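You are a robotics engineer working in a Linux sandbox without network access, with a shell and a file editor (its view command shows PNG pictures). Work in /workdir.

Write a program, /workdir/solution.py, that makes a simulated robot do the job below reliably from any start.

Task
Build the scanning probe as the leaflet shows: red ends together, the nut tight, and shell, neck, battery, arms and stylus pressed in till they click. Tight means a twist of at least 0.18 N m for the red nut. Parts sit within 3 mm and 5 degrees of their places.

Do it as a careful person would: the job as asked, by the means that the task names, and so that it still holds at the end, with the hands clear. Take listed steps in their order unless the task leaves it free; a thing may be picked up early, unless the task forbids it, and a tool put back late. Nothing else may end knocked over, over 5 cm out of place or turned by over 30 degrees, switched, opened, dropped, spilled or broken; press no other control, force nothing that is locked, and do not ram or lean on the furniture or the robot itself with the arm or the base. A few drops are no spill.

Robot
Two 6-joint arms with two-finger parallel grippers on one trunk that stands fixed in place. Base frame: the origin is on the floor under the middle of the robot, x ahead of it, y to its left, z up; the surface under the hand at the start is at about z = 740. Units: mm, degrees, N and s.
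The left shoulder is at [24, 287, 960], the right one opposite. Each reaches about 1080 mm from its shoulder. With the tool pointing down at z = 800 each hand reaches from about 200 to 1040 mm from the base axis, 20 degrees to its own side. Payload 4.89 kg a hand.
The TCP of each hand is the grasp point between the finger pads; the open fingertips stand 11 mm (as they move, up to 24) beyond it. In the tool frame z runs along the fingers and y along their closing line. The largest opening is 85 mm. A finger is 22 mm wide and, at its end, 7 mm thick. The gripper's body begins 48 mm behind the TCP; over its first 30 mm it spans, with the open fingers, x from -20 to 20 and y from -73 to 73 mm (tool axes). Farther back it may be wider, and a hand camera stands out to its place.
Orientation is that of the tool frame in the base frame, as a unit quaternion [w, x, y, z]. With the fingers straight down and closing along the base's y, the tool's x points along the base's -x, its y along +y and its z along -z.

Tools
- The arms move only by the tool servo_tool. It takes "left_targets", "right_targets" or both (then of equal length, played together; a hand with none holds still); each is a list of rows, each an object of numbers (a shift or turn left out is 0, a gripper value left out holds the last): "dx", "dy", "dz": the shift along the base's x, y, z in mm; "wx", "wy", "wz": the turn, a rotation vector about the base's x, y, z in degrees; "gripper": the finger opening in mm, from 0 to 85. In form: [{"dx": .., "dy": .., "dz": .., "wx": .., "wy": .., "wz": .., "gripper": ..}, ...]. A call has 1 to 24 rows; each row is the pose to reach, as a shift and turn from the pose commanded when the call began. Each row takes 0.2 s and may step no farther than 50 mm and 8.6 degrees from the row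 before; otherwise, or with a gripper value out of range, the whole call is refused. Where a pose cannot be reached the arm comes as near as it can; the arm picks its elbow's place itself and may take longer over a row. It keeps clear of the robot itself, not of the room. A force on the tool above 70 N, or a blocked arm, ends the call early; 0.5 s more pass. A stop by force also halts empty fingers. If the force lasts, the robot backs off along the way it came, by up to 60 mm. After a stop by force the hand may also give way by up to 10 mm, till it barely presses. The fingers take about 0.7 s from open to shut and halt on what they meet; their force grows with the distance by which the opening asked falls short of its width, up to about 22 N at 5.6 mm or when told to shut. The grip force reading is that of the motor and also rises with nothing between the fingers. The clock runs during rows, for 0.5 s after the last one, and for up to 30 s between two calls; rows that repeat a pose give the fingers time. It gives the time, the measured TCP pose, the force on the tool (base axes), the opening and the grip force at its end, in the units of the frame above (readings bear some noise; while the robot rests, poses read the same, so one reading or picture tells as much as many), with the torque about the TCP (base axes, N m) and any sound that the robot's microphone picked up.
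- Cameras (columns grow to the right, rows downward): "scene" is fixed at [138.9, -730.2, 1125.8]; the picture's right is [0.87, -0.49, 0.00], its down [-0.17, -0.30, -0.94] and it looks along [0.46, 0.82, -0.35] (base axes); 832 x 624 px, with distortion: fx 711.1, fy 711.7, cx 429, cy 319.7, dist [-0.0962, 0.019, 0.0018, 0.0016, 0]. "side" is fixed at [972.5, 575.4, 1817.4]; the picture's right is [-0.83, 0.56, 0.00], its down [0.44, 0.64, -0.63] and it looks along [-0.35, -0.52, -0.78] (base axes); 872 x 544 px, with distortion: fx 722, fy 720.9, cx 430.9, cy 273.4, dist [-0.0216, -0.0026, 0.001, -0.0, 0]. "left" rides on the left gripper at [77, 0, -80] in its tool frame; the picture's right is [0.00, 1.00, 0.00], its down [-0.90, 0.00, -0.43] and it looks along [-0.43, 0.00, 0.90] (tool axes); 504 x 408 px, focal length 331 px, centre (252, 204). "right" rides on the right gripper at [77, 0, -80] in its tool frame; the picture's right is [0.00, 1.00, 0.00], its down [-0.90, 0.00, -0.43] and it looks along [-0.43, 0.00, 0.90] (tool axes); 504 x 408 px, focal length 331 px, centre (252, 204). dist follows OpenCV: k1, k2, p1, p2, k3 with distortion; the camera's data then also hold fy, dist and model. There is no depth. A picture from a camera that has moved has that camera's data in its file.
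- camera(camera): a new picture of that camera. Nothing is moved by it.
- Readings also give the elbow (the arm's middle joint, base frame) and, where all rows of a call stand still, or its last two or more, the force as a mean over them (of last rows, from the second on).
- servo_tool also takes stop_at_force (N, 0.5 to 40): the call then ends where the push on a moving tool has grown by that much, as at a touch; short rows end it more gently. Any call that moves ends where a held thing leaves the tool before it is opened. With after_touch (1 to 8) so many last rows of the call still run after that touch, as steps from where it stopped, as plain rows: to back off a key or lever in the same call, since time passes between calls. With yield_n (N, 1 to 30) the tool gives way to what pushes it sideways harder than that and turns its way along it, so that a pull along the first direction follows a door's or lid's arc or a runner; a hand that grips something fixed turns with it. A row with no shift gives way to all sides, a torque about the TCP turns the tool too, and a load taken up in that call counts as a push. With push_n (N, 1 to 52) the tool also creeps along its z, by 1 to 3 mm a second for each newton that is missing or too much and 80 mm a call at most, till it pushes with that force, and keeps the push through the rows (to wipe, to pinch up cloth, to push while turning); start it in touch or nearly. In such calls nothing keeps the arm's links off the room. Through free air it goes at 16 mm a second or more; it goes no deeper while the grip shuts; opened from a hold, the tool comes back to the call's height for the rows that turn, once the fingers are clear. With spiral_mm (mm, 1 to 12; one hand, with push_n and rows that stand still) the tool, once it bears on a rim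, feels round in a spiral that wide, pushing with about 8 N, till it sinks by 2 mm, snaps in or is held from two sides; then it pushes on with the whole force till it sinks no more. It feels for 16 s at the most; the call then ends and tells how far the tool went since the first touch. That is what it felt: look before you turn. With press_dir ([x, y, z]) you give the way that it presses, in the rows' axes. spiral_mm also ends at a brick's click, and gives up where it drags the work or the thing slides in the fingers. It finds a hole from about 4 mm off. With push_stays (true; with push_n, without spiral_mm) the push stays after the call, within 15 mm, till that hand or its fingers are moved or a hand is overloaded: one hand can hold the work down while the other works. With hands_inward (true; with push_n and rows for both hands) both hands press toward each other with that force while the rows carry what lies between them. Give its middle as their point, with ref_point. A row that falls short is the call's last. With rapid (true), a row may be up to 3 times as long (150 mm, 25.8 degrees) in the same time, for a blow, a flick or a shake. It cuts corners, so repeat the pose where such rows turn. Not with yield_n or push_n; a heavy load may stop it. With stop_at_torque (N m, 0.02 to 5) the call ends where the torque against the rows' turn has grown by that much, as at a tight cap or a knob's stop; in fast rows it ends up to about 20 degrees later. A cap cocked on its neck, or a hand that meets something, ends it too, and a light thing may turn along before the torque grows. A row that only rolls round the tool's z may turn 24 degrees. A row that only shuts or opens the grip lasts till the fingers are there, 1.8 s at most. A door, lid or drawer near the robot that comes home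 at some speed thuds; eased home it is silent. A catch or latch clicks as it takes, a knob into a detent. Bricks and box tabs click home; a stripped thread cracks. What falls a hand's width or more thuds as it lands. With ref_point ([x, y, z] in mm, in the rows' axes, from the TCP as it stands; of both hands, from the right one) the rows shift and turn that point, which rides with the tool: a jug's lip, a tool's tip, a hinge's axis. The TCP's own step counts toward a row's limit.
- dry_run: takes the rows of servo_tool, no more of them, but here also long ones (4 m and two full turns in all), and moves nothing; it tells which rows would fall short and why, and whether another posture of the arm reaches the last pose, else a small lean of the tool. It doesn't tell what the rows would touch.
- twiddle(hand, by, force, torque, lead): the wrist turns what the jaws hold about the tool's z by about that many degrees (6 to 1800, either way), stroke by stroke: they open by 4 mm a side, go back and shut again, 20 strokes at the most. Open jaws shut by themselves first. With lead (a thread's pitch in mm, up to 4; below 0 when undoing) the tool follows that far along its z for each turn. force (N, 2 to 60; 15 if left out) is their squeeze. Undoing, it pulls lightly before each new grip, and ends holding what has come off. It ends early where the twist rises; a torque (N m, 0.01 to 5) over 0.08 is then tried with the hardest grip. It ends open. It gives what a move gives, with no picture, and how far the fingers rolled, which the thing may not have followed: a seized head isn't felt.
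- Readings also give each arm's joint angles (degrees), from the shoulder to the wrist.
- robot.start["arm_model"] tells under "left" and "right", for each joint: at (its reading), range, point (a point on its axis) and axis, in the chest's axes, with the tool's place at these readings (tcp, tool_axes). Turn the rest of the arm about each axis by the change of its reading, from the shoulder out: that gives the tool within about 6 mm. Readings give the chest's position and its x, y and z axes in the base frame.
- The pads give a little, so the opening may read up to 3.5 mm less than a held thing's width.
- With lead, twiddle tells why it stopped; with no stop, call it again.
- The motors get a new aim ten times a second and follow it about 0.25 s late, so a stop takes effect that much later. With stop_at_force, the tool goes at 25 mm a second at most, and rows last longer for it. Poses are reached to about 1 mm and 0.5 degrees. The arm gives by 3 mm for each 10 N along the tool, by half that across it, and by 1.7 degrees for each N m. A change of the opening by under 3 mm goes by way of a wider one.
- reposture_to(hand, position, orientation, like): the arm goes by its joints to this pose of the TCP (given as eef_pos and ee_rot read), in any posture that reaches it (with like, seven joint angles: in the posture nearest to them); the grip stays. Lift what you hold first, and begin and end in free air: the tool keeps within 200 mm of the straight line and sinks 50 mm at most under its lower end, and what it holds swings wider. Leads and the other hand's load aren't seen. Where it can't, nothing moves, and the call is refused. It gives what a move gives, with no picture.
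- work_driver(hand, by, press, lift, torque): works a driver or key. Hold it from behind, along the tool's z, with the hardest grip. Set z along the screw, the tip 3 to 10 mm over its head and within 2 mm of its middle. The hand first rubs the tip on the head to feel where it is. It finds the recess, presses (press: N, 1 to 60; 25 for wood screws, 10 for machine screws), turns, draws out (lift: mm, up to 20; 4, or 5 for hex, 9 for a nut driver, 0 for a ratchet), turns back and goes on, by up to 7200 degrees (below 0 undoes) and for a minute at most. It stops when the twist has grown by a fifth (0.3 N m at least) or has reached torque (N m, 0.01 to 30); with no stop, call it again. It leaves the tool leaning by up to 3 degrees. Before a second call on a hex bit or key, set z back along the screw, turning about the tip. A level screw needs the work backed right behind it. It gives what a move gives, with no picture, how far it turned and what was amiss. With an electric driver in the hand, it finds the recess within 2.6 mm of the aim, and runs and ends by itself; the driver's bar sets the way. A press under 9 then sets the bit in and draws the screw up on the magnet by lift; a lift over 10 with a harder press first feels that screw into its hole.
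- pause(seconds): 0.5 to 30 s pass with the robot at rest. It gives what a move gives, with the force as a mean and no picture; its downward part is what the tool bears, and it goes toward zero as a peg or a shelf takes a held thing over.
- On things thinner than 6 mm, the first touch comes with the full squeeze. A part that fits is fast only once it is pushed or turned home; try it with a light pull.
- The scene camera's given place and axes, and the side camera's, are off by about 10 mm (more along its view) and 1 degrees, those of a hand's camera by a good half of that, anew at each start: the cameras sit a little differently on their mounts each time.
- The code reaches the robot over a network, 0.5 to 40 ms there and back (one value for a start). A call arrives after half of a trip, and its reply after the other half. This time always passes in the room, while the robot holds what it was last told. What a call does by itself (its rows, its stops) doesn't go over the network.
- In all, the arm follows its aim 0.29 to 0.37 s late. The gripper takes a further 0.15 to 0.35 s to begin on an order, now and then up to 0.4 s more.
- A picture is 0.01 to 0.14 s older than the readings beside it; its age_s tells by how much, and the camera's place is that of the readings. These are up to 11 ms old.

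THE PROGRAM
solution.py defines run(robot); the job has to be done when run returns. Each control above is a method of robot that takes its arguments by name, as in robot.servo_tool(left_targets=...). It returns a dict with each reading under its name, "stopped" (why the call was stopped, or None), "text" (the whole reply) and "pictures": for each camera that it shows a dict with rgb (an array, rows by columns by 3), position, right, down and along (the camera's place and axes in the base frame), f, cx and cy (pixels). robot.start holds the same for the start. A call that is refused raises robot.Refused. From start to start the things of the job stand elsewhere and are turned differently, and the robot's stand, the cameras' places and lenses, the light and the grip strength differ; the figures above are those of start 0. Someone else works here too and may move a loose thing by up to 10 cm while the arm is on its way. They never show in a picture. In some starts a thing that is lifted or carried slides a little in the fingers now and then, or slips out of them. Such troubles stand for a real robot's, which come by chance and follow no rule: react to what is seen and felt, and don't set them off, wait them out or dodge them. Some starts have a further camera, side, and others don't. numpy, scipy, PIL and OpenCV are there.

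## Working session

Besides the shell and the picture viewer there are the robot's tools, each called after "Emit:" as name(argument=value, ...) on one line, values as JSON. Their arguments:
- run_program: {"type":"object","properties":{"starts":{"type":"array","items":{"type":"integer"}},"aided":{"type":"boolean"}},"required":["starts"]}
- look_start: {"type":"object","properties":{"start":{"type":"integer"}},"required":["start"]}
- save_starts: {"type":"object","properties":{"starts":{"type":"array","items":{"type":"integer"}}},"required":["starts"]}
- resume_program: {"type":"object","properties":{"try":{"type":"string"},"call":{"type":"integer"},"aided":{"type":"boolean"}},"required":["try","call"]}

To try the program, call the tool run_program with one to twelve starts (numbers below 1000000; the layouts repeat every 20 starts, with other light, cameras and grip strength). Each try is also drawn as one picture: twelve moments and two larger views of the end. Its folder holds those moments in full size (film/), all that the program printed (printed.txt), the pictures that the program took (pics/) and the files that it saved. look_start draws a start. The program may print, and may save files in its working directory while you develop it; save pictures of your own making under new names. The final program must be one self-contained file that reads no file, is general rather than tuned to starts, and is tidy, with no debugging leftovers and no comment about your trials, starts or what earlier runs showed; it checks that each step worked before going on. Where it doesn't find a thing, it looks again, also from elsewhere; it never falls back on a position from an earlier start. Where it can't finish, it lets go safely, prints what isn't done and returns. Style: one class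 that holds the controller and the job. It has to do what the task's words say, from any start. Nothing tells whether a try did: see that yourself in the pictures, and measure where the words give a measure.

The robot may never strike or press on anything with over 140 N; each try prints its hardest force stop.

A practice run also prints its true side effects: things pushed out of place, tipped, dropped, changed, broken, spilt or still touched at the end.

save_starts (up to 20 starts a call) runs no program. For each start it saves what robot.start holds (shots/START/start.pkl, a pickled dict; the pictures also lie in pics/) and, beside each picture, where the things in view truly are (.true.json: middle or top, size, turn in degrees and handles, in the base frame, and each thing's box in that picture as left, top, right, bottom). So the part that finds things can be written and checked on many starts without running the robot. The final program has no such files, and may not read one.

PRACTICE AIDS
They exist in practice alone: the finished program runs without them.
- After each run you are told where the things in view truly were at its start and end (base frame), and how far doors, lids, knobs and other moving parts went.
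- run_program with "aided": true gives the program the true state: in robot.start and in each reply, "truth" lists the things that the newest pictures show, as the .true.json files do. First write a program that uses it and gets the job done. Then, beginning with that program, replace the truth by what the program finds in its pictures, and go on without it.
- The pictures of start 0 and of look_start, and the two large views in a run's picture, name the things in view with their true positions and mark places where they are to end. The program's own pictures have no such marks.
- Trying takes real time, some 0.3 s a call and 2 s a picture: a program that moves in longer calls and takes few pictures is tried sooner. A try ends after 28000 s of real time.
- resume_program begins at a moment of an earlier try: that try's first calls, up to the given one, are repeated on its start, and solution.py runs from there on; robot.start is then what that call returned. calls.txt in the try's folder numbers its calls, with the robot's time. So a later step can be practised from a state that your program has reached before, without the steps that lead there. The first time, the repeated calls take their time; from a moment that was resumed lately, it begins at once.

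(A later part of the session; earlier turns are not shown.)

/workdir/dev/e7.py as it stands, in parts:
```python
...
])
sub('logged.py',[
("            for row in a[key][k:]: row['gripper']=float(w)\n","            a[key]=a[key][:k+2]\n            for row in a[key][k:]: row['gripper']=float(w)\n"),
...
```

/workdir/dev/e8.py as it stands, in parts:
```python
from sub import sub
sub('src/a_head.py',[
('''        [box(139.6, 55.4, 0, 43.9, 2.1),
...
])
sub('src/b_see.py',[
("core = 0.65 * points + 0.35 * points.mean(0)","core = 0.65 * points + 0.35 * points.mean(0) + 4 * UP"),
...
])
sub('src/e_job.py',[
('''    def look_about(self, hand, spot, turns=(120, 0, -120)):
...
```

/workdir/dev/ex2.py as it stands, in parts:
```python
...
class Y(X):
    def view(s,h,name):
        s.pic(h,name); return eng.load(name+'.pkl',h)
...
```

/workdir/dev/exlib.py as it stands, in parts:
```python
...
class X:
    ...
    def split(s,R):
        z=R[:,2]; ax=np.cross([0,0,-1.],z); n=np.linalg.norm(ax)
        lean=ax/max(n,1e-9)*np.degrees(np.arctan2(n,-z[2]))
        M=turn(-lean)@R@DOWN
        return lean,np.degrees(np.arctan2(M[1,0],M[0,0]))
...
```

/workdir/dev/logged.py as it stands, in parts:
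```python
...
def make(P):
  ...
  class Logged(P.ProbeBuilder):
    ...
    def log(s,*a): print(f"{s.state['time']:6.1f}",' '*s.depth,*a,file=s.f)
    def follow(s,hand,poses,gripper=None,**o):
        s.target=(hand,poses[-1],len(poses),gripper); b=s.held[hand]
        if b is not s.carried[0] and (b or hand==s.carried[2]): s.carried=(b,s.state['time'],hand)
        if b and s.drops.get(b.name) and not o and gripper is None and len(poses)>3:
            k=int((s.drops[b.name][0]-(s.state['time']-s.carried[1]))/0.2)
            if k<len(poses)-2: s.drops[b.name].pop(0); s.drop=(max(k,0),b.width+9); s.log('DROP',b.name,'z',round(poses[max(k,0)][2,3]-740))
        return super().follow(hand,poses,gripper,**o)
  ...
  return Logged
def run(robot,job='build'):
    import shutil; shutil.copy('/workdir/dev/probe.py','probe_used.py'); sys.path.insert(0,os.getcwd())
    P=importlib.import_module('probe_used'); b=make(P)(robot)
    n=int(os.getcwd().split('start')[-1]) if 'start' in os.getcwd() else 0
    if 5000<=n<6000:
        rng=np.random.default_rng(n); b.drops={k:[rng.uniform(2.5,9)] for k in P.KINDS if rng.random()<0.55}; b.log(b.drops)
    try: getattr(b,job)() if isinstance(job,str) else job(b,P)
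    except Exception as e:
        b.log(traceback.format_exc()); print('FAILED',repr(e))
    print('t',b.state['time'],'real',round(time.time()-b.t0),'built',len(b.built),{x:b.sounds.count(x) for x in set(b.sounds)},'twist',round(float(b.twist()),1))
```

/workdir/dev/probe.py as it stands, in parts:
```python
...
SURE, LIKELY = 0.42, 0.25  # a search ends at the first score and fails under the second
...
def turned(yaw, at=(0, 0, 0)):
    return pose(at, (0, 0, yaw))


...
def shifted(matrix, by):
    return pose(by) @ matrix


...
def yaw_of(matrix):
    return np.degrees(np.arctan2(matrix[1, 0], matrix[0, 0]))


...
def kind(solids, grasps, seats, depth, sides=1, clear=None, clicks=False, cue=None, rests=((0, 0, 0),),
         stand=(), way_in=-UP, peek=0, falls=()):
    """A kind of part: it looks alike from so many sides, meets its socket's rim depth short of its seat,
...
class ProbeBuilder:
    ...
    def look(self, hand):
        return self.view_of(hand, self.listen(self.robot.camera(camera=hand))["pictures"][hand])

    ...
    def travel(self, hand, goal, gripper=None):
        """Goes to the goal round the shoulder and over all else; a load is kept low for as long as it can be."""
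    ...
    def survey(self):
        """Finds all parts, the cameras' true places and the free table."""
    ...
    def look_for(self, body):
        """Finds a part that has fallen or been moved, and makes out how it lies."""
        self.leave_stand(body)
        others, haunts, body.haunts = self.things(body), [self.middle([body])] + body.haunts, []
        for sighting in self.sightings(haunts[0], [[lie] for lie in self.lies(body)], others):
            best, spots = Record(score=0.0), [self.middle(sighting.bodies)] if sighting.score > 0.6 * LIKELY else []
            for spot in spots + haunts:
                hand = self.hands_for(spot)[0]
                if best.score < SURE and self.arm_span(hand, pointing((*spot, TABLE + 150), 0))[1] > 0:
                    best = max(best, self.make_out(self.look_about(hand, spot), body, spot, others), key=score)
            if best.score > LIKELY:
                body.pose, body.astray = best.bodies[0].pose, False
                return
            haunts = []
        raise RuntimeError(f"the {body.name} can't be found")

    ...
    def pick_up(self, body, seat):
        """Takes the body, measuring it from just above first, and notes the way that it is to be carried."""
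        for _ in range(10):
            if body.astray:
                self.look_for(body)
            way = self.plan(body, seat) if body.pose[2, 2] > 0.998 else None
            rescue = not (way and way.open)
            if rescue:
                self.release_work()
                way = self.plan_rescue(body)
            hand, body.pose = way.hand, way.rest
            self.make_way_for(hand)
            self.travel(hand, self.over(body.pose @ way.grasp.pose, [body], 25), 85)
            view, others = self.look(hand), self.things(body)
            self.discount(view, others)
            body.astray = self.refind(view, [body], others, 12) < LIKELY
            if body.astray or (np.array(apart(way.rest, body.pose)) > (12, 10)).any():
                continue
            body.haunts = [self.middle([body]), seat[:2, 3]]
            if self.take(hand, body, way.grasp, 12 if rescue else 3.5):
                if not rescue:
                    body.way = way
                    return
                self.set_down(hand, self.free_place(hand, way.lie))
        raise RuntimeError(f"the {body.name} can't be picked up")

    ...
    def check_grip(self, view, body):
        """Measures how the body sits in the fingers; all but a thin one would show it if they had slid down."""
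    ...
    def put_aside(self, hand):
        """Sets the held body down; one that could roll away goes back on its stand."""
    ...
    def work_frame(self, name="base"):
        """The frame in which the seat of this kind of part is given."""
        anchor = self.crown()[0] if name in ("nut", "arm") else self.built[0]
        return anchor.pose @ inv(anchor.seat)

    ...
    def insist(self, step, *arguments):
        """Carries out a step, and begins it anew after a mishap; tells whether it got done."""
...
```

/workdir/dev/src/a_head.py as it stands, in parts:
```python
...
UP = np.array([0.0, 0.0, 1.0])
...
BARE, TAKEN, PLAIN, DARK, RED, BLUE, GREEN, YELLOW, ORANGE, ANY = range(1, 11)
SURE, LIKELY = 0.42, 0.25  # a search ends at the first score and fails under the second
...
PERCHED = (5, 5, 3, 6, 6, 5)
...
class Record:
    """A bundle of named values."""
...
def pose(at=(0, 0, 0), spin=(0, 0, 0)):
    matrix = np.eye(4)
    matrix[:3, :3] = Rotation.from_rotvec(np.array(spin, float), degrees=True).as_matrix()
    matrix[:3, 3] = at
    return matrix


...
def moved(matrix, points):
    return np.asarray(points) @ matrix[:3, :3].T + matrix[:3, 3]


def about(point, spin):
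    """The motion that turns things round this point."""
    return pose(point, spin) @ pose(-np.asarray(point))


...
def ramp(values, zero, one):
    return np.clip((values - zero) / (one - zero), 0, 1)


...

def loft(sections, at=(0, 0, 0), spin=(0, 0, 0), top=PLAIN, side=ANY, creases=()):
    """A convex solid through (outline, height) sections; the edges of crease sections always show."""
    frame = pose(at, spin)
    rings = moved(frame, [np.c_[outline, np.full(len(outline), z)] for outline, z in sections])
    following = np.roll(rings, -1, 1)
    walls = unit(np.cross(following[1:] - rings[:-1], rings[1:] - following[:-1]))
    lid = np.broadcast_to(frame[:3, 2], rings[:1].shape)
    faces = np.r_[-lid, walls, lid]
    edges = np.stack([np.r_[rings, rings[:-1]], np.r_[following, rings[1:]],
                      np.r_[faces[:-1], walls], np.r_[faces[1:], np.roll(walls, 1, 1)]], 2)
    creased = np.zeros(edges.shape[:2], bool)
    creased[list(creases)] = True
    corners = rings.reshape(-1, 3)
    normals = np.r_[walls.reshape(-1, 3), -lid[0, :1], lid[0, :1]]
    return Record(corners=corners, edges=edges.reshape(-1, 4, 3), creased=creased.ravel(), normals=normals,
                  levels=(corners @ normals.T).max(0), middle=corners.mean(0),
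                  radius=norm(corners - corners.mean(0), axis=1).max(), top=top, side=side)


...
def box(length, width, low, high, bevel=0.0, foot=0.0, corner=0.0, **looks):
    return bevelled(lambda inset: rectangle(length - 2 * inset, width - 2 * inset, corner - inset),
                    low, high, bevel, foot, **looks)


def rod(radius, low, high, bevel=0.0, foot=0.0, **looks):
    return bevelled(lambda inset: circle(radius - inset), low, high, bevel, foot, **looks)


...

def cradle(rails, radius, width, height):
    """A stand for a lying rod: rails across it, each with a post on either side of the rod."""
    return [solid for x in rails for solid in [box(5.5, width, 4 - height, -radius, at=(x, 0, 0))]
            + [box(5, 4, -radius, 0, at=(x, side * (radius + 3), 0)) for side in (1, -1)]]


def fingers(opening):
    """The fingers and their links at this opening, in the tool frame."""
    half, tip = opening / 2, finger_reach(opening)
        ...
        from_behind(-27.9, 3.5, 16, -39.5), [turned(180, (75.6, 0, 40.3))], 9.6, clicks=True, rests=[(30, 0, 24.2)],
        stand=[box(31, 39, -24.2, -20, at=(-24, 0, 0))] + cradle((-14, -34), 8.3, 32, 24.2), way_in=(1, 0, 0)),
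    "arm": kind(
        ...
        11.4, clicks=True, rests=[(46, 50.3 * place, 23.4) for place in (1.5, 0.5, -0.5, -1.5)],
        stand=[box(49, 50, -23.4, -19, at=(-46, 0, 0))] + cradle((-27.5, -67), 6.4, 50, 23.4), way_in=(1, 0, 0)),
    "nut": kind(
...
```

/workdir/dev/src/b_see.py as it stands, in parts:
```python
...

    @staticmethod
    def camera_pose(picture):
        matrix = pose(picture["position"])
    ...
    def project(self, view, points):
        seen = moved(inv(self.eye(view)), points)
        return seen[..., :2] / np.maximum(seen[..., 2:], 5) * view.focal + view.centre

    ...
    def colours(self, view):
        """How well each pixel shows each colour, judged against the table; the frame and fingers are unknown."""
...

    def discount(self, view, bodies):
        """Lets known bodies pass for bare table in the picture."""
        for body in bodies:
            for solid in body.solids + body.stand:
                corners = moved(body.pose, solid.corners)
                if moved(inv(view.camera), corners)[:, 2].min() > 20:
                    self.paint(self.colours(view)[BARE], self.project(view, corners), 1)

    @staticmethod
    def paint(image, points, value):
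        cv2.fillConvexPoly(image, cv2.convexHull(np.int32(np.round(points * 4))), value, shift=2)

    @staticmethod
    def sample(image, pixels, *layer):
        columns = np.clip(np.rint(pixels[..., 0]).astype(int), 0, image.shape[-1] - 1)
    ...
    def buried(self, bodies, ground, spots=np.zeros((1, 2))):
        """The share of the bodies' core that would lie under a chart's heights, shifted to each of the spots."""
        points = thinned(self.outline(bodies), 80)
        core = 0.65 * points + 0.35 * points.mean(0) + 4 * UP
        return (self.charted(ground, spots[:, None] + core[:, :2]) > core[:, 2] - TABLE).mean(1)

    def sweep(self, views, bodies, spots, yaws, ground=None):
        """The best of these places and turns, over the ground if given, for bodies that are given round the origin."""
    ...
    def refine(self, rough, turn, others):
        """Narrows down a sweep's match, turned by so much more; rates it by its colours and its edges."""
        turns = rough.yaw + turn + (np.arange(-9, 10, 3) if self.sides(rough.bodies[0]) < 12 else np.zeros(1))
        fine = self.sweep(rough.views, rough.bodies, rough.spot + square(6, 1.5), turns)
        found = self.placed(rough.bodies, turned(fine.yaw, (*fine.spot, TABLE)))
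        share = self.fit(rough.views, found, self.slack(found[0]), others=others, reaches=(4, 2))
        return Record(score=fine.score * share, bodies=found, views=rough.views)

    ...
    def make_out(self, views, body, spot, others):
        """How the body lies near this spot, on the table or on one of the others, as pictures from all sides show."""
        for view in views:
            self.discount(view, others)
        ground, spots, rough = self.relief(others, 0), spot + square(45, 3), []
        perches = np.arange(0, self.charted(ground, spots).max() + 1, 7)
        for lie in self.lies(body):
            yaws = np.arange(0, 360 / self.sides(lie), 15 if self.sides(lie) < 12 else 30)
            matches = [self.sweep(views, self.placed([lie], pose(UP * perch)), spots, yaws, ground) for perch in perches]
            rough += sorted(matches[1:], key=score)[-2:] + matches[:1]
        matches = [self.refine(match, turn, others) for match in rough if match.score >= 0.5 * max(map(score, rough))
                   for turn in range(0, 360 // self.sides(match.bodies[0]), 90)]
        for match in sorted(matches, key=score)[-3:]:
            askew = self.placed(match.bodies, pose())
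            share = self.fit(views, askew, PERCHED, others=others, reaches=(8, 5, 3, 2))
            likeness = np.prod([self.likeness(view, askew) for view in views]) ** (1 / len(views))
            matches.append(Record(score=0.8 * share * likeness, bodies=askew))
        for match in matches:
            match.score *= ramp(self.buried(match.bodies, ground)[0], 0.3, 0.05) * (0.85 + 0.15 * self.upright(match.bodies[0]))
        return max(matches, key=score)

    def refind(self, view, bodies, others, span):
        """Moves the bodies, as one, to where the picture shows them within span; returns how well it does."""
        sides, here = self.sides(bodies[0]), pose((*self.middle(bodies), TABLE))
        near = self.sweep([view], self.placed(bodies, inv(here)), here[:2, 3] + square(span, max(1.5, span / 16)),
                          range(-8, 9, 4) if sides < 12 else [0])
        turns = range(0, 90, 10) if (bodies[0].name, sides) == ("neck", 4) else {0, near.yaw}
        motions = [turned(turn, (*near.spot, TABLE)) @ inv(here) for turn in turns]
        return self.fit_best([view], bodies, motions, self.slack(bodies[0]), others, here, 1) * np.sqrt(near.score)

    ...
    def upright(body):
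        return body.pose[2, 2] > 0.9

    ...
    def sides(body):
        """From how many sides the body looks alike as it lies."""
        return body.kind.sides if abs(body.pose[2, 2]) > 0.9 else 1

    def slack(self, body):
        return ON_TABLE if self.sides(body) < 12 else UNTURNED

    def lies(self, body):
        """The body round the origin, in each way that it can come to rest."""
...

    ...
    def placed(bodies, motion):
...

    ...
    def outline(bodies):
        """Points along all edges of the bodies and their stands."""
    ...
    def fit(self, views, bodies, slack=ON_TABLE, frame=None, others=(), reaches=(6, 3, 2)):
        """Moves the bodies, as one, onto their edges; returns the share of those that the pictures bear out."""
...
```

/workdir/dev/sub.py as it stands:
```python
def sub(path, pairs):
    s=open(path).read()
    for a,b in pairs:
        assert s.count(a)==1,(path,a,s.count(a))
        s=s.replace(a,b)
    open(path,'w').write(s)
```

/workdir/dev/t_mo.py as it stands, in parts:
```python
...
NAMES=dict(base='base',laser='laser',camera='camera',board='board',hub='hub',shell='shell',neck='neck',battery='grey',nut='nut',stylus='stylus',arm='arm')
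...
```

```bash
cd /workdir/dev; cat > e9.py <<'EOF'
from sub import sub
def cut(path,start,end,new):
    s=open(path).read(); i=s.index(start); j=s.index(end,i); open(path,'w').write(s[:i]+new+s[j:])
cut('src/b_see.py','    def discount(','    @staticmethod\n    def paint(','''    def discount(self, view, bodies):
        """Lets known bodies pass for bare table in the picture, and their own colours count for half."""
        maps = self.colours(view)
        worth = np.ones_like(maps)
        for body in bodies:
            for solid in body.solids + body.stand:
                corners = moved(body.pose, solid.corners)
                if moved(inv(view.camera), corners)[:, 2].min() > 20:
                    self.paint(maps[BARE], self.project(view, corners), 1)
                    for colour in {TAKEN, PLAIN, solid.top, solid.side, solid.shade} - {ANY}:
                        self.paint(worth[colour], self.project(view, corners), 0.5)
        maps *= worth

''')
sub('src/a_head.py',[
("top=PLAIN, side=ANY, creases=()):","top=PLAIN, side=ANY, shade=DARK, creases=()):"),
("top=top, side=side)","top=top, side=side, shade=shade)"),
('''def cradle(rails, radius, width, height):
    """A stand for a lying rod: rails across it, each with a post on either side of the rod."""
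    return [solid for x in rails for solid in [box(5.5, width, 4 - height, -radius, at=(x, 0, 0))]
            + [box(5, 4, -radius, 0, at=(x, side * (radius + 3), 0)) for side in (1, -1)]]
''','''def cradle(rails, radius, width, height):
    """A pale stand for a lying rod: a plate with two rails across, each with a post on either side of the rod."""
    solids = [box(np.ptp(rails) + 10, width, -height, 4.3 - height, at=(np.mean(rails), 0, 0), shade=PLAIN)]
    for x in rails:
        solids += [box(5.5, width, 4.3 - height, -radius, at=(x, 0, 0), shade=PLAIN)]
        solids += [box(5, 4, -radius, 0, at=(x, side * (radius + 3), 0), shade=PLAIN) for side in (1, -1)]
    return solids
'''),
("stand=[box(31, 39, -24.2, -20, at=(-24, 0, 0))] + cradle((-14, -34), 8.3, 32, 24.2), way_in","stand=cradle((-14, -34), 8.3, 37, 24.2), way_in"),
("stand=[box(49, 50, -23.4, -19, at=(-46, 0, 0))] + cradle((-27.5, -67), 6.4, 50, 23.4), way_in","stand=cradle((-27.5, -66), 6.4, 50, 23.4), way_in"),
])
cut('src/b_see.py','        for lie in self.lies(body):\n            yaws','        for match in sorted(matches, key=score)[-3:]','''        for lie in self.lies(body):
            yaws = np.arange(0, 360 / self.sides(lie), 15 if self.sides(lie) < 12 else 30)
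            for quarter in np.split(yaws, max(4 // self.sides(lie), 1)):
                matches = [self.sweep(views, self.placed([lie], pose(UP * perch)), spots, quarter, ground)
                           for perch in perches]
                rough += sorted(matches[1:], key=score)[-2:] + matches[:1]
        matches = [self.refine(match, 0, others) for match in sorted(rough, key=score)[-16:]]
''')
EOF
python3 e9.py && sh mk.sh; (OMP_NUM_THREADS=1 python3 t_mo.py '017_start500[67]' > /tmp/a.txt 2>&1 &) ; OMP_NUM_THREADS=1 timeout 560 python3 t_mo.py '017_start500[89]'; sleep 35; cat /tmp/a.txt
```

```text
5008 22 board [774. 105.] 0.51 -> 0.43 true [774. 105. 742.] tilt 90 | off 0.3 tilt 90 2s
5008 38 neck [512. -36.] 0.45 -> 0.39 true [513. -37. 790.] tilt 0 | off 0.3 tilt 1 2s
5008 46 battery [609.  50.] 0.81 -> 0.53 true [609.  51. 753.] tilt 0 | off 0.6 tilt 0 16s
5008 53 battery [500.  19.] 0.77 -> 0.55 true [500.  20. 753.] tilt 180 | off 0.5 tilt 180 4s
5008 63 hub [ 552. -264.] 0.08 -> 0.02 true [ 504. -387.  751.] tilt 180 | off 112.9 tilt 90 6s
5008 66 hub [629. -72.] 0.19 -> 0.08 true [ 504. -387.  751.] tilt 180 | off 306.2 tilt 90 6s
5008 69 hub [ 544. -392.] 0.55 -> 0.56 true [ 504. -387.  751.] tilt 180 | off 0.8 tilt 0 2s
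5008 77 nut [422. 124.] 0.73 -> 0.73 true [422. 125. 748.] tilt 0 | off 0.4 tilt 0 2s
5008 111 stylus [ 796. -134.] 0.61 -> 0.60 true [ 795. -133.  748.] tilt 90 | off 0.7 tilt 90 1s
5009 19 laser [669. 144.] 0.78 -> 0.65 true [668. 144. 751.] tilt 90 | off 0.7 tilt 90 2s
5009 31 camera [549. 187.] 0.61 -> 0.61 true [548. 187. 755.] tilt 0 | off 1.0 tilt 0 4s
5009 36 camera [460.  17.] 0.51 -> 0.39 true [460.  17. 776.] tilt 0 | off 0.5 tilt 0 8s
5009 44 shell [360.  71.] 0.53 -> 0.42 true [355.  76. 773.] tilt 7 | off 7.3 tilt 0 6s
5009 50 shell [652. 111.] 0.55 -> 0.42 true [649. 109. 818.] tilt 90 | off 0.8 tilt 90 6s
5009 59 neck [520. 131.] 0.42 -> 0.49 true [525. 133. 754.] tilt 90 | off 0.9 tilt 90 10s
5009 64 neck [518. 126.] 0.39 -> 0.45 true [525. 133. 754.] tilt 90 | off 0.7 tilt 90 10s
5009 69 neck [520. 131.] 0.41 -> 0.47 true [525. 133. 754.] tilt 90 | off 0.5 tilt 90 10s
5006 17 base [835. 215.] 0.53 -> 0.55 true [834. 215. 755.] tilt 0 | off 1.2 tilt 0 2s
5006 24 laser [559.  10.] 0.16 -> 0.04 true [701. 104. 751.] tilt 90 | off 174.4 tilt 0 6s
5006 27 laser [547. 271.] 0.00 -> 0.00 true [701. 104. 751.] tilt 90 | off 246.5 tilt 172 5s
5006 30 laser [708.  92.] 0.68 -> 0.59 true [701. 104. 751.] tilt 90 | off 0.6 tilt 90 2s
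5006 55 shell [473. 312.] 0.07 -> 0.05 true [517. 240. 798.] tilt 34 | off 25.2 tilt 93 20s
5006 58 shell [542. 114.] 0.01 -> 0.01 true [517. 240. 798.] tilt 34 | off 85.3 tilt 180 7s
5006 61 shell [511. 250.] 0.26 -> 0.15 true [517. 240. 798.] tilt 34 | off 4.7 tilt 0 26s
5007 22 board [535.  80.] 0.63 -> 0.52 true [536.  79. 742.] tilt 90 | off 1.0 tilt 90 9s
5007 28 board [515.  87.] 0.61 -> 0.52 true [516.  85. 742.] tilt 90 | off 1.3 tilt 90 2s
5007 44 shell [577.   6.] 0.64 -> 0.62 true [579.   8. 765.] tilt 0 | off 1.3 tilt 0 5s
5007 52 neck [509.  55.] 0.69 -> 0.69 true [510.  55. 790.] tilt 0 | off 0.8 tilt 0 9s
5007 60 battery [656.  18.] 0.87 -> 0.68 true [656.  17. 753.] tilt 0 | off 1.6 tilt 0 3s
```

```bash
cd /workdir/dev; cat > e10.py <<'EOF'
from sub import sub
def cut(path,start,end,new):
    s=open(path).read(); i=s.index(start); j=s.index(end,i); open(path,'w').write(s[:i]+new+s[j:])
cut('src/b_see.py','        matches = [self.refine(match, 0, others)','    def refind(','''        level = sorted((self.refine(match, 0, others) for match in sorted(rough, key=score)[-16:]), key=score)[-4:]
        matches = [self.rate(views, match.bodies, ground) for match in level for match.bodies in [match.bodies]]
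        return max(matches, key=score)

''')
cut('src/b_see.py','        level = sorted((self.refine','    def refind(','''        level = [self.refine(match, 0, others).bodies[0] for match in sorted(rough, key=score)[-16:]]
        matches = sorted((self.rate(views, lie, self.slack(lie), others, ground) for lie in level), key=score)
        for tilts, match in product(((0,), (-15, 15), (-30, 30)), matches[-3:]):
            if max(map(score, matches)) < SURE or not any(tilts):
                middle, axes = self.outline(match.bodies).mean(0), match.bodies[0].pose[:3, :3].T
                for spin in {tuple(tilt * axis) for tilt in tilts for axis in axes if abs(axis[2]) < 0.8}:
                    matches.append(self.rate(views, *self.placed(match.bodies, about(middle, spin)), PERCHED, others, ground))
        return max(matches, key=score)

    def rate(self, views, body, slack, others, ground):
        """Fits a fallen body and rates it by its edges, its colours and by how likely it is to lie like that."""
        share = self.fit(views, [body], slack, pose(self.outline([body]).mean(0)), others,
                         (9, 6, 4, 3, 2) if slack is PERCHED else (2,))
        likeness = np.prod([self.likeness(view, [body]) for view in views]) ** (1 / len(views))
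        odds = ramp(self.buried([body], ground)[0], 0.3, 0.05) * 0.85 ** ((slack is PERCHED) + (not self.upright(body)))
        return Record(score=share * likeness * odds, bodies=[body])

''')
EOF
python3 e10.py && sh mk.sh; (OMP_NUM_THREADS=1 python3 t_mo.py '017_start500[67]' > /tmp/a.txt 2>&1 &) ; OMP_NUM_THREADS=1 timeout 560 python3 t_mo.py '017_start500[89]'; sleep 45; cat /tmp/a.txt
```

```text
5008 22 board [774. 105.] 0.51 -> 0.44 true [774. 105. 742.] tilt 90 | off 0.3 tilt 90 3s
5008 38 neck [512. -36.] 0.45 -> 0.41 true [513. -37. 790.] tilt 0 | off 0.3 tilt 1 7s
5008 46 battery [609.  50.] 0.81 -> 0.45 true [609.  51. 753.] tilt 0 | off 0.6 tilt 0 14s
5008 53 battery [500.  19.] 0.77 -> 0.54 true [500.  20. 753.] tilt 180 | off 0.5 tilt 180 3s
5008 63 hub [ 552. -264.] 0.08 -> 0.02 true [ 504. -387.  751.] tilt 180 | off 113.6 tilt 77 10s
5008 66 hub [629. -72.] 0.19 -> 0.10 true [ 504. -387.  751.] tilt 180 | off 301.9 tilt 88 10s
5008 69 hub [ 544. -392.] 0.55 -> 0.56 true [ 504. -387.  751.] tilt 180 | off 1.3 tilt 1 2s
5008 77 nut [422. 124.] 0.73 -> 0.74 true [422. 125. 748.] tilt 0 | off 0.4 tilt 0 3s
5008 111 stylus [ 796. -134.] 0.61 -> 0.57 true [ 795. -133.  748.] tilt 90 | off 0.7 tilt 90 2s
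5009 19 laser [669. 144.] 0.78 -> 0.66 true [668. 144. 751.] tilt 90 | off 0.7 tilt 90 2s
5009 31 camera [549. 187.] 0.61 -> 0.60 true [548. 187. 755.] tilt 0 | off 1.0 tilt 0 5s
5009 36 camera [460.  17.] 0.51 -> 0.37 true [460.  17. 776.] tilt 0 | off 0.5 tilt 0 12s
5009 44 shell [360.  71.] 0.53 -> 0.53 true [355.  76. 773.] tilt 7 | off 1.5 tilt 6 6s
5009 50 shell [652. 111.] 0.55 -> 0.44 true [649. 109. 818.] tilt 90 | off 0.9 tilt 90 6s
5009 59 neck [520. 131.] 0.42 -> 0.49 true [525. 133. 754.] tilt 90 | off 0.7 tilt 90 10s
5009 64 neck [518. 126.] 0.39 -> 0.47 true [525. 133. 754.] tilt 90 | off 0.6 tilt 90 9s
5009 69 neck [520. 131.] 0.41 -> 0.48 true [525. 133. 754.] tilt 90 | off 0.5 tilt 90 10s
5006 17 base [835. 215.] 0.53 -> 0.59 true [834. 215. 755.] tilt 0 | off 1.2 tilt 1 3s
5006 24 laser [559.  10.] 0.16 -> 0.06 true [701. 104. 751.] tilt 90 | off 176.7 tilt 21 11s
5006 27 laser [547. 271.] 0.00 -> 0.00 true [701. 104. 751.] tilt 90 | off 247.5 tilt 168 9s
5006 30 laser [708.  92.] 0.68 -> 0.61 true [701. 104. 751.] tilt 90 | off 0.6 tilt 90 2s
5006 55 shell [473. 312.] 0.07 -> 0.05 true [517. 240. 798.] tilt 34 | off 28.0 tilt 93 23s
5006 58 shell [542. 114.] 0.01 -> 0.01 true [517. 240. 798.] tilt 34 | off 81.9 tilt 31 16s
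5006 61 shell [511. 250.] 0.26 -> 0.22 true [517. 240. 798.] tilt 34 | off 2.5 tilt 15 33s
5007 22 board [535.  80.] 0.63 -> 0.52 true [536.  79. 742.] tilt 90 | off 1.0 tilt 90 10s
5007 28 board [515.  87.] 0.61 -> 0.50 true [516.  85. 742.] tilt 90 | off 1.3 tilt 90 2s
5007 44 shell [577.   6.] 0.64 -> 0.66 true [579.   8. 765.] tilt 0 | off 1.4 tilt 0 7s
5007 52 neck [509.  55.] 0.69 -> 0.69 true [510.  55. 790.] tilt 0 | off 0.8 tilt 0 10s
5007 60 battery [656.  18.] 0.87 -> 0.63 true [656.  17. 753.] tilt 0 | off 1.6 tilt 0 4s
```

```bash
cd /workdir/dev; cat > e11.py <<'EOF'
from sub import sub
sub('src/e_job.py',[
("            if best.score > LIKELY:\n                body.pose, body.astray","            if best.score > 0.6 * LIKELY:\n                body.pose, body.astray"),
('''            if body.astray:
                self.look_for(body)
''','''            lost = body.astray
            if lost:
                self.look_for(body)
'''),
("body.astray = self.refind(view, [body], others, 12) < LIKELY\n","body.astray = self.refind(view, [body], others, 12) < LIKELY * (0.4 if lost and rescue else 1)\n"),
])
sub('logged.py',[
("def run(robot,job='build'):",'''NAMES=dict(battery='grey')
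def droptest(names,seed):
  def job(b,P):
    rng=np.random.default_rng(seed); b.survey(); b.insist(b.set_base); res=[]
    def trial(body,seat):
        if body not in b.held.values(): b.pick_up(body,seat)
        h=body.way.hand; b.travel(h,P.shifted(body.way.seat@P.pose(-body.kind.way_in*(30+100*body.kind.way_in[0])),(0,0,0))@P.inv(body.grip))
        v=b.look(h); b.check_grip(v,body)
        c=np.concatenate([s.corners for s in body.solids]); mid=P.moved(body.pose,(c.min(0)+c.max(0))/2)
        ts=[t for t in b.truth if NAMES.get(body.name,body.name) in t['name'] and 'carton' not in t['name']]
        t=min(ts,key=lambda t:np.linalg.norm(t['centre']-mid)); b.log('RESULT',body.name,np.array(t['centre'])-mid,'tilt',t['tilt'],'yaw',t['yaw'],round(P.yaw_of(body.pose)))
        res.append(f"{body.name}:{np.linalg.norm(t['centre']-mid):.0f}/{t['tilt']}")
        b.drops={}; b.put_aside(h)
    todo=[o for n in names for o in b.loose if o.name==n]
    for body in todo:
        seat=P.turned(90,b.built[0].pose[:3,3]*(1,1,0)+(0,-70,874 if body.name=='arm' else 790)) if body.kind.way_in[0] else b.work_frame()@body.kind.seats[0]
        if body.name in ('hub','nut','neck','battery'): seat=P.shifted(seat,(0,0,0))
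        b.drops={body.name:[rng.uniform(1.7,4.5) if rng.random()<0.75 else rng.uniform(4.5,8)]}; b.log('TRIAL',body.name,b.drops); t0=b.state['time']
        ok=b.insist(trial,body,seat); b.log('TRIAL END',body.name,ok,round(b.state['time']-t0))
        if not ok:
            res.append(body.name+':FAIL'); b.insist(b.withdraw)
        if b.state['time']>1500: break
    print(*res)
  return job
def run(robot,job='build'):'''),
("    try: getattr(b,job)()","""    if 6000<=n<7000: job=droptest(['arm','stylus','arm','stylus'],n)
    if 7000<=n<8000: job=droptest(list(np.random.default_rng(n).permutation(['laser','board','camera','shell','neck','battery','hub','nut'])),n)
    try: getattr(b,job)()"""),
("b.drops={k:[rng.uniform(2.5,9)] for k in P.KINDS if rng.random()<0.55}","b.drops={k:[rng.uniform(1.7,4.5) if rng.random()<0.7 else rng.uniform(4.5,9) for _ in range(2 if k=='arm' else 1)] for k in P.KINDS if rng.random()<(0.9 if k=='arm' else 0.45)}"),
("if k<len(poses)-2:","if k<len(poses)-1:"),
])
EOF
python3 e11.py && sh mk.sh && python3 -m pyflakes probe.py 2>/dev/null; cp wrapper.py ../solution.py; grep -n "def view_of" -A7 probe.py
```

```text
362:    def view_of(self, hand, picture):
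363-        tool = self.tool(hand)
364-        return Record(hand=hand, camera=tool @ self.mount[hand], tool=tool, focal=picture["f"], colours=None,
365-                      centre=np.array([picture["cx"], picture["cy"]]) - 0.5,
366-                      sharp=cv2.GaussianBlur(picture["rgb"].astype(np.float32), (0, 0), 0.6),
367-                      fingers=Record(pose=tool, solids=fingers(self.opening(hand))))
368-
369-    def eye(self, view):
```

Emit:
run_program(starts=[6000,6001,6002,6003], aided=true)

```text
start 6000: the program ran to its end; ended at 922 s after 404 calls; force stops 0; side effects: none; picture: runs/020_start6000/film.png
truly, at the start (base frame, mm): scanner base middle [513.0, -147.0, 755.0], turned -105.0 degrees; laser module middle [684.0, 84.0, 755.0], turned 137.0 degrees; camera module middle [753.0, -20.0, 755.0], turned -173.0 degrees; circuit board middle [540.0, 202.0, 759.0], turned -90.0 degrees; target hub middle [435.0, -341.0, 751.0], turned 171.0 degrees; scanner shell middle [400.0, 189.0, 765.0], turned -120.0 degrees; scanner neck middle [547.0, 110.0, 790.0], turned 60.0 degrees; grey battery middle [585.0, 15.0, 753.0], turned 10.0 degrees; red nut middle [633.0, -66.0, 748.0], turned -150.0 degrees; probe stylus middle [534.0, -336.0, 764.0], turned -90.0 degrees; target arm middle [652.0, -155.0, 763.0], turned -90.0 degrees; target arm middle [652.0, -205.0, 763.0], turned -90.0 degrees; target arm middle [652.0, -256.0, 763.0], turned -90.0 degrees; target arm middle [652.0, -306.0, 763.0], turned -90.0 degrees; module carton middle [850.0, -470.0, 770.0], turned -95.0 degrees; scanner leaflet middle [916.0, -57.0, 873.0], turned -95.0 degrees
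truly, at the end (base frame, mm): scanner base middle [410.0, 20.0, 755.0], turned -150.0 degrees; laser module middle [684.0, 84.0, 755.0], turned 137.0 degrees; camera module middle [753.0, -20.0, 755.0], turned -173.0 degrees; circuit board middle [540.0, 202.0, 759.0], turned -90.0 degrees; target hub middle [435.0, -341.0, 751.0], turned 171.0 degrees; scanner shell middle [400.0, 189.0, 765.0], turned -120.0 degrees; scanner neck middle [547.0, 110.0, 790.0], turned 60.0 degrees; grey battery middle [585.0, 15.0, 753.0], turned 10.0 degrees; red nut middle [633.0, -66.0, 748.0], turned -150.0 degrees; probe stylus middle [534.0, -336.0, 764.0], turned -90.0 degrees; target arm middle [415.0, -195.0, 749.0], turned 100.0 degrees; target arm middle [674.0, -206.0, 763.0], turned -94.0 degrees; target arm middle [652.0, -256.0, 763.0], turned -90.0 degrees; target arm middle [652.0, -306.0, 763.0], turned -90.0 degrees; scanner leaflet middle [916.0, -57.0, 873.0], turned -95.0 degrees; module carton middle [850.0, -470.0, 770.0], turned -95.0 degrees
Mishap: the arm has slipped.
Mishap: the arm has slipped.
Mishap: the arm can't be picked up.
FAILED ValueError('max() iterable argument is empty')
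t 922.0 real 980 built 1 {} twist 0.0

start 6001: the program ran to its end; ended at 1979 s after 712 calls; force stops 0; side effects: none; picture: runs/020_start6001/film.png
truly, at the start (base frame, mm): scanner base middle [597.0, 24.0, 755.0], turned 88.0 degrees; laser module middle [672.0, 101.0, 755.0], turned 78.0 degrees; camera module middle [502.0, -78.0, 755.0], turned -62.0 degrees; circuit board middle [540.0, 252.0, 759.0], turned -90.0 degrees; target hub middle [523.0, 38.0, 751.0], turned 103.0 degrees; scanner shell middle [665.0, 217.0, 765.0], turned -138.0 degrees; scanner neck middle [671.0, -32.0, 790.0], turned 169.0 degrees; grey battery middle [499.0, 187.0, 753.0], turned -123.0 degrees; red nut middle [729.0, -82.0, 748.0], turned 90.0 degrees; probe stylus middle [534.0, -286.0, 764.0], turned -90.0 degrees; target arm middle [652.0, -105.0, 763.0], turned -90.0 degrees; target arm middle [652.0, -155.0, 763.0], turned -90.0 degrees; target arm middle [652.0, -206.0, 763.0], turned -90.0 degrees; target arm middle [652.0, -256.0, 763.0], turned -90.0 degrees; module carton middle [850.0, -420.0, 770.0], turned -95.0 degrees; scanner leaflet middle [912.0, 30.0, 873.0], turned -103.0 degrees
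truly, at the end (base frame, mm): scanner base middle [401.0, 60.0, 755.0], turned -90.0 degrees; laser module middle [672.0, 101.0, 755.0], turned 78.0 degrees; camera module middle [502.0, -78.0, 755.0], turned -62.0 degrees; circuit board middle [540.0, 252.0, 759.0], turned -90.0 degrees; target hub middle [521.0, 39.0, 751.0], turned 102.0 degrees; scanner shell middle [665.0, 217.0, 765.0], turned -138.0 degrees; scanner neck middle [671.0, -32.0, 790.0], turned 169.0 degrees; grey battery middle [499.0, 187.0, 753.0], turned -123.0 degrees; red nut middle [729.0, -82.0, 748.0], turned 90.0 degrees; probe stylus middle [610.0, 15.0, 748.0], turned 20.0 degrees; target arm middle [159.0, -54.0, 55.0], turned -33.0 degrees; target arm middle [536.0, -180.0, 749.0], turned -80.0 degrees; target arm middle [386.0, -179.0, 749.0], turned 80.0 degrees; target arm middle [415.0, -302.0, 749.0], turned 60.0 degrees
Mishap: the arm has slipped.
Mishap: the right hand can't reach [ 401. -185. 1050.].
Mishap: the right hand can't reach [ 401. -185. 1050.].
Mishap: the right hand can't reach [ 401. -185. 1050.].
Mishap: the right hand can't reach [ 401. -185. 1050.].
Mishap: the right hand can't reach [ 420. -480. 1020.].
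Mishap: the arm has slipped.
Mishap: the arm has slipped.
Mishap: the arm has slipped.
Mishap: the stylus has slipped.
Mishap: the arm has slipped.
Mishap: the arm has slipped.
Mishap: the arm can't be found.
Mishap: the arm can't be found.
Mishap: the arm can't be found.
Mishap: the arm can't be found.
Mishap: the arm can't be found.
arm:FAIL arm:1/90 arm:1/90 arm:1/90 stylus:1/90 arm:1/90 arm:2/90 arm:FAIL
t 1978.7 real 2476 built 1 {'thud': 4} twist 0.0

start 6002: the program ran to its end; ended at 524 s after 285 calls; force stops 0; side effects: none; picture: runs/020_start6002/film.png
truly, at the start (base frame, mm): scanner base middle [483.0, -89.0, 755.0], turned -6.0 degrees; laser module middle [506.0, 192.0, 755.0], turned -162.0 degrees; camera module middle [606.0, 255.0, 755.0], turned -177.0 degrees; circuit board middle [540.0, 302.0, 759.0], turned -90.0 degrees; target hub middle [453.0, -169.0, 751.0], turned -11.0 degrees; scanner shell middle [535.0, 56.0, 765.0], turned -58.0 degrees; scanner neck middle [337.0, 89.0, 790.0], turned -36.0 degrees; grey battery middle [647.0, 366.0, 753.0], turned -87.0 degrees; red nut middle [678.0, 75.0, 748.0], turned -167.0 degrees; probe stylus middle [534.0, -236.0, 764.0], turned -90.0 degrees; target arm middle [652.0, -55.0, 763.0], turned -90.0 degrees; target arm middle [652.0, -105.0, 763.0], turned -90.0 degrees; target arm middle [652.0, -156.0, 763.0], turned -90.0 degrees; target arm middle [652.0, -206.0, 763.0], turned -90.0 degrees; module carton middle [850.0, -370.0, 770.0], turned -95.0 degrees; scanner leaflet middle [844.0, 28.0, 873.0], turned -100.0 degrees
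truly, at the end (base frame, mm): scanner base middle [404.0, 213.0, 781.0], turned -90.0 degrees; laser module middle [506.0, 192.0, 755.0], turned -162.0 degrees; camera module middle [606.0, 255.0, 755.0], turned -177.0 degrees; circuit board middle [540.0, 302.0, 759.0], turned -90.0 degrees; target hub middle [453.0, -169.0, 751.0], turned -11.0 degrees; scanner shell middle [469.0, 117.0, 765.0], turned -63.0 degrees; scanner neck middle [337.0, 89.0, 790.0], turned -36.0 degrees; grey battery middle [647.0, 366.0, 753.0], turned -87.0 degrees; red nut middle [678.0, 75.0, 748.0], turned -167.0 degrees; probe stylus middle [534.0, -236.0, 764.0], turned -90.0 degrees; target arm middle [607.0, -82.0, 759.0], turned -75.0 degrees; target arm middle [614.0, -108.0, 760.0], turned 96.0 degrees; target arm middle [652.0, -156.0, 763.0], turned -90.0 degrees; target arm middle [652.0, -206.0, 763.0], turned -90.0 degrees; scanner leaflet middle [844.0, 28.0, 873.0], turned -100.0 degrees; module carton middle [850.0, -370.0, 770.0], turned -95.0 degrees
Mishap: the arm has slipped.
Mishap: the arm can't be picked up.
Mishap: the arm can't be picked up.
Mishap: the arm can't be picked up.
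Mishap: the arm can't be picked up.
FAILED ValueError('max() iterable argument is empty')
t 524.3 real 589 built 1 {} twist 0.0

start 6003: the program ran to its end; ended at 1641 s after 660 calls; force stops 0; side effects: none; picture: runs/020_start6003/film.png
truly, at the start (base frame, mm): scanner base middle [589.0, -49.0, 755.0], turned -103.0 degrees; laser module middle [858.0, 94.0, 755.0], turned -162.0 degrees; camera module middle [764.0, 208.0, 755.0], turned 162.0 degrees; circuit board middle [690.0, 352.0, 759.0], turned -90.0 degrees; target hub middle [686.0, 137.0, 751.0], turned -49.0 degrees; scanner shell middle [827.0, 376.0, 765.0], turned 98.0 degrees; scanner neck middle [902.0, 206.0, 790.0], turned 75.0 degrees; grey battery middle [537.0, 192.0, 753.0], turned -156.0 degrees; red nut middle [774.0, 87.0, 748.0], turned -30.0 degrees; probe stylus middle [684.0, -186.0, 764.0], turned -90.0 degrees; target arm middle [802.0, -5.0, 763.0], turned -90.0 degrees; target arm middle [802.0, -55.0, 763.0], turned -90.0 degrees; target arm middle [802.0, -106.0, 763.0], turned -90.0 degrees; target arm middle [802.0, -156.0, 763.0], turned -90.0 degrees
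truly, at the end (base frame, mm): scanner base middle [490.0, 70.0, 755.0], turned -90.0 degrees; laser module middle [858.0, 94.0, 755.0], turned -162.0 degrees; camera module middle [764.0, 208.0, 755.0], turned 162.0 degrees; circuit board middle [690.0, 352.0, 759.0], turned -90.0 degrees; target hub middle [686.0, 137.0, 751.0], turned -49.0 degrees; scanner shell middle [827.0, 376.0, 765.0], turned 98.0 degrees; scanner neck middle [902.0, 206.0, 790.0], turned 75.0 degrees; grey battery middle [537.0, 192.0, 753.0], turned -156.0 degrees; red nut middle [774.0, 87.0, 748.0], turned -30.0 degrees; probe stylus middle [685.0, 16.0, 748.0], turned 100.0 degrees; target arm middle [476.0, -135.0, 749.0], turned -80.0 degrees; target arm middle [490.0, -254.0, 749.0], turned -80.0 degrees; target arm middle [581.0, -192.0, 749.0], turned 100.0 degrees; target arm middle [792.0, -154.0, 752.0], turned -178.0 degrees
Mishap: the arm has slipped.
Mishap: the arm has slipped.
Mishap: the arm has slipped.
Mishap: the arm has slipped.
Mishap: the stylus has slipped.
Mishap: the arm has slipped.
Mishap: the left hand can't reach [925. 183. 952.].
Mishap: the arm can't be found.
Mishap: the left hand can't reach [929. 178. 959.].
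Mishap: the arm can't be found.
Mishap: the arm can't be found.
arm:1/90 arm:1/90 arm:1/90 arm:1/90 stylus:1/90 arm:1/90 arm:FAIL
t 1641.0 real 1804 built 1 {'thud': 1} twist 0.0
```

```bash
cd /workdir; ls runs | tail -20; wc -l dev/src/*
```

```text
015_start141
016_start0
017_start142
017_start143
017_start144
017_start145
017_start5006
017_start5007
017_start5008
017_start5009
018_start146
018_start147
018_start148
018_start149
019_start147
019_start149
020_start6000
020_start6001
020_start6002
020_start6003
  309 dev/src/a_head.py
  411 dev/src/b_see.py
   37 dev/src/c_class.py
  147 dev/src/d_move.py
  584 dev/src/e_job.py
    2 dev/src/f_run.py
 1490 total
```

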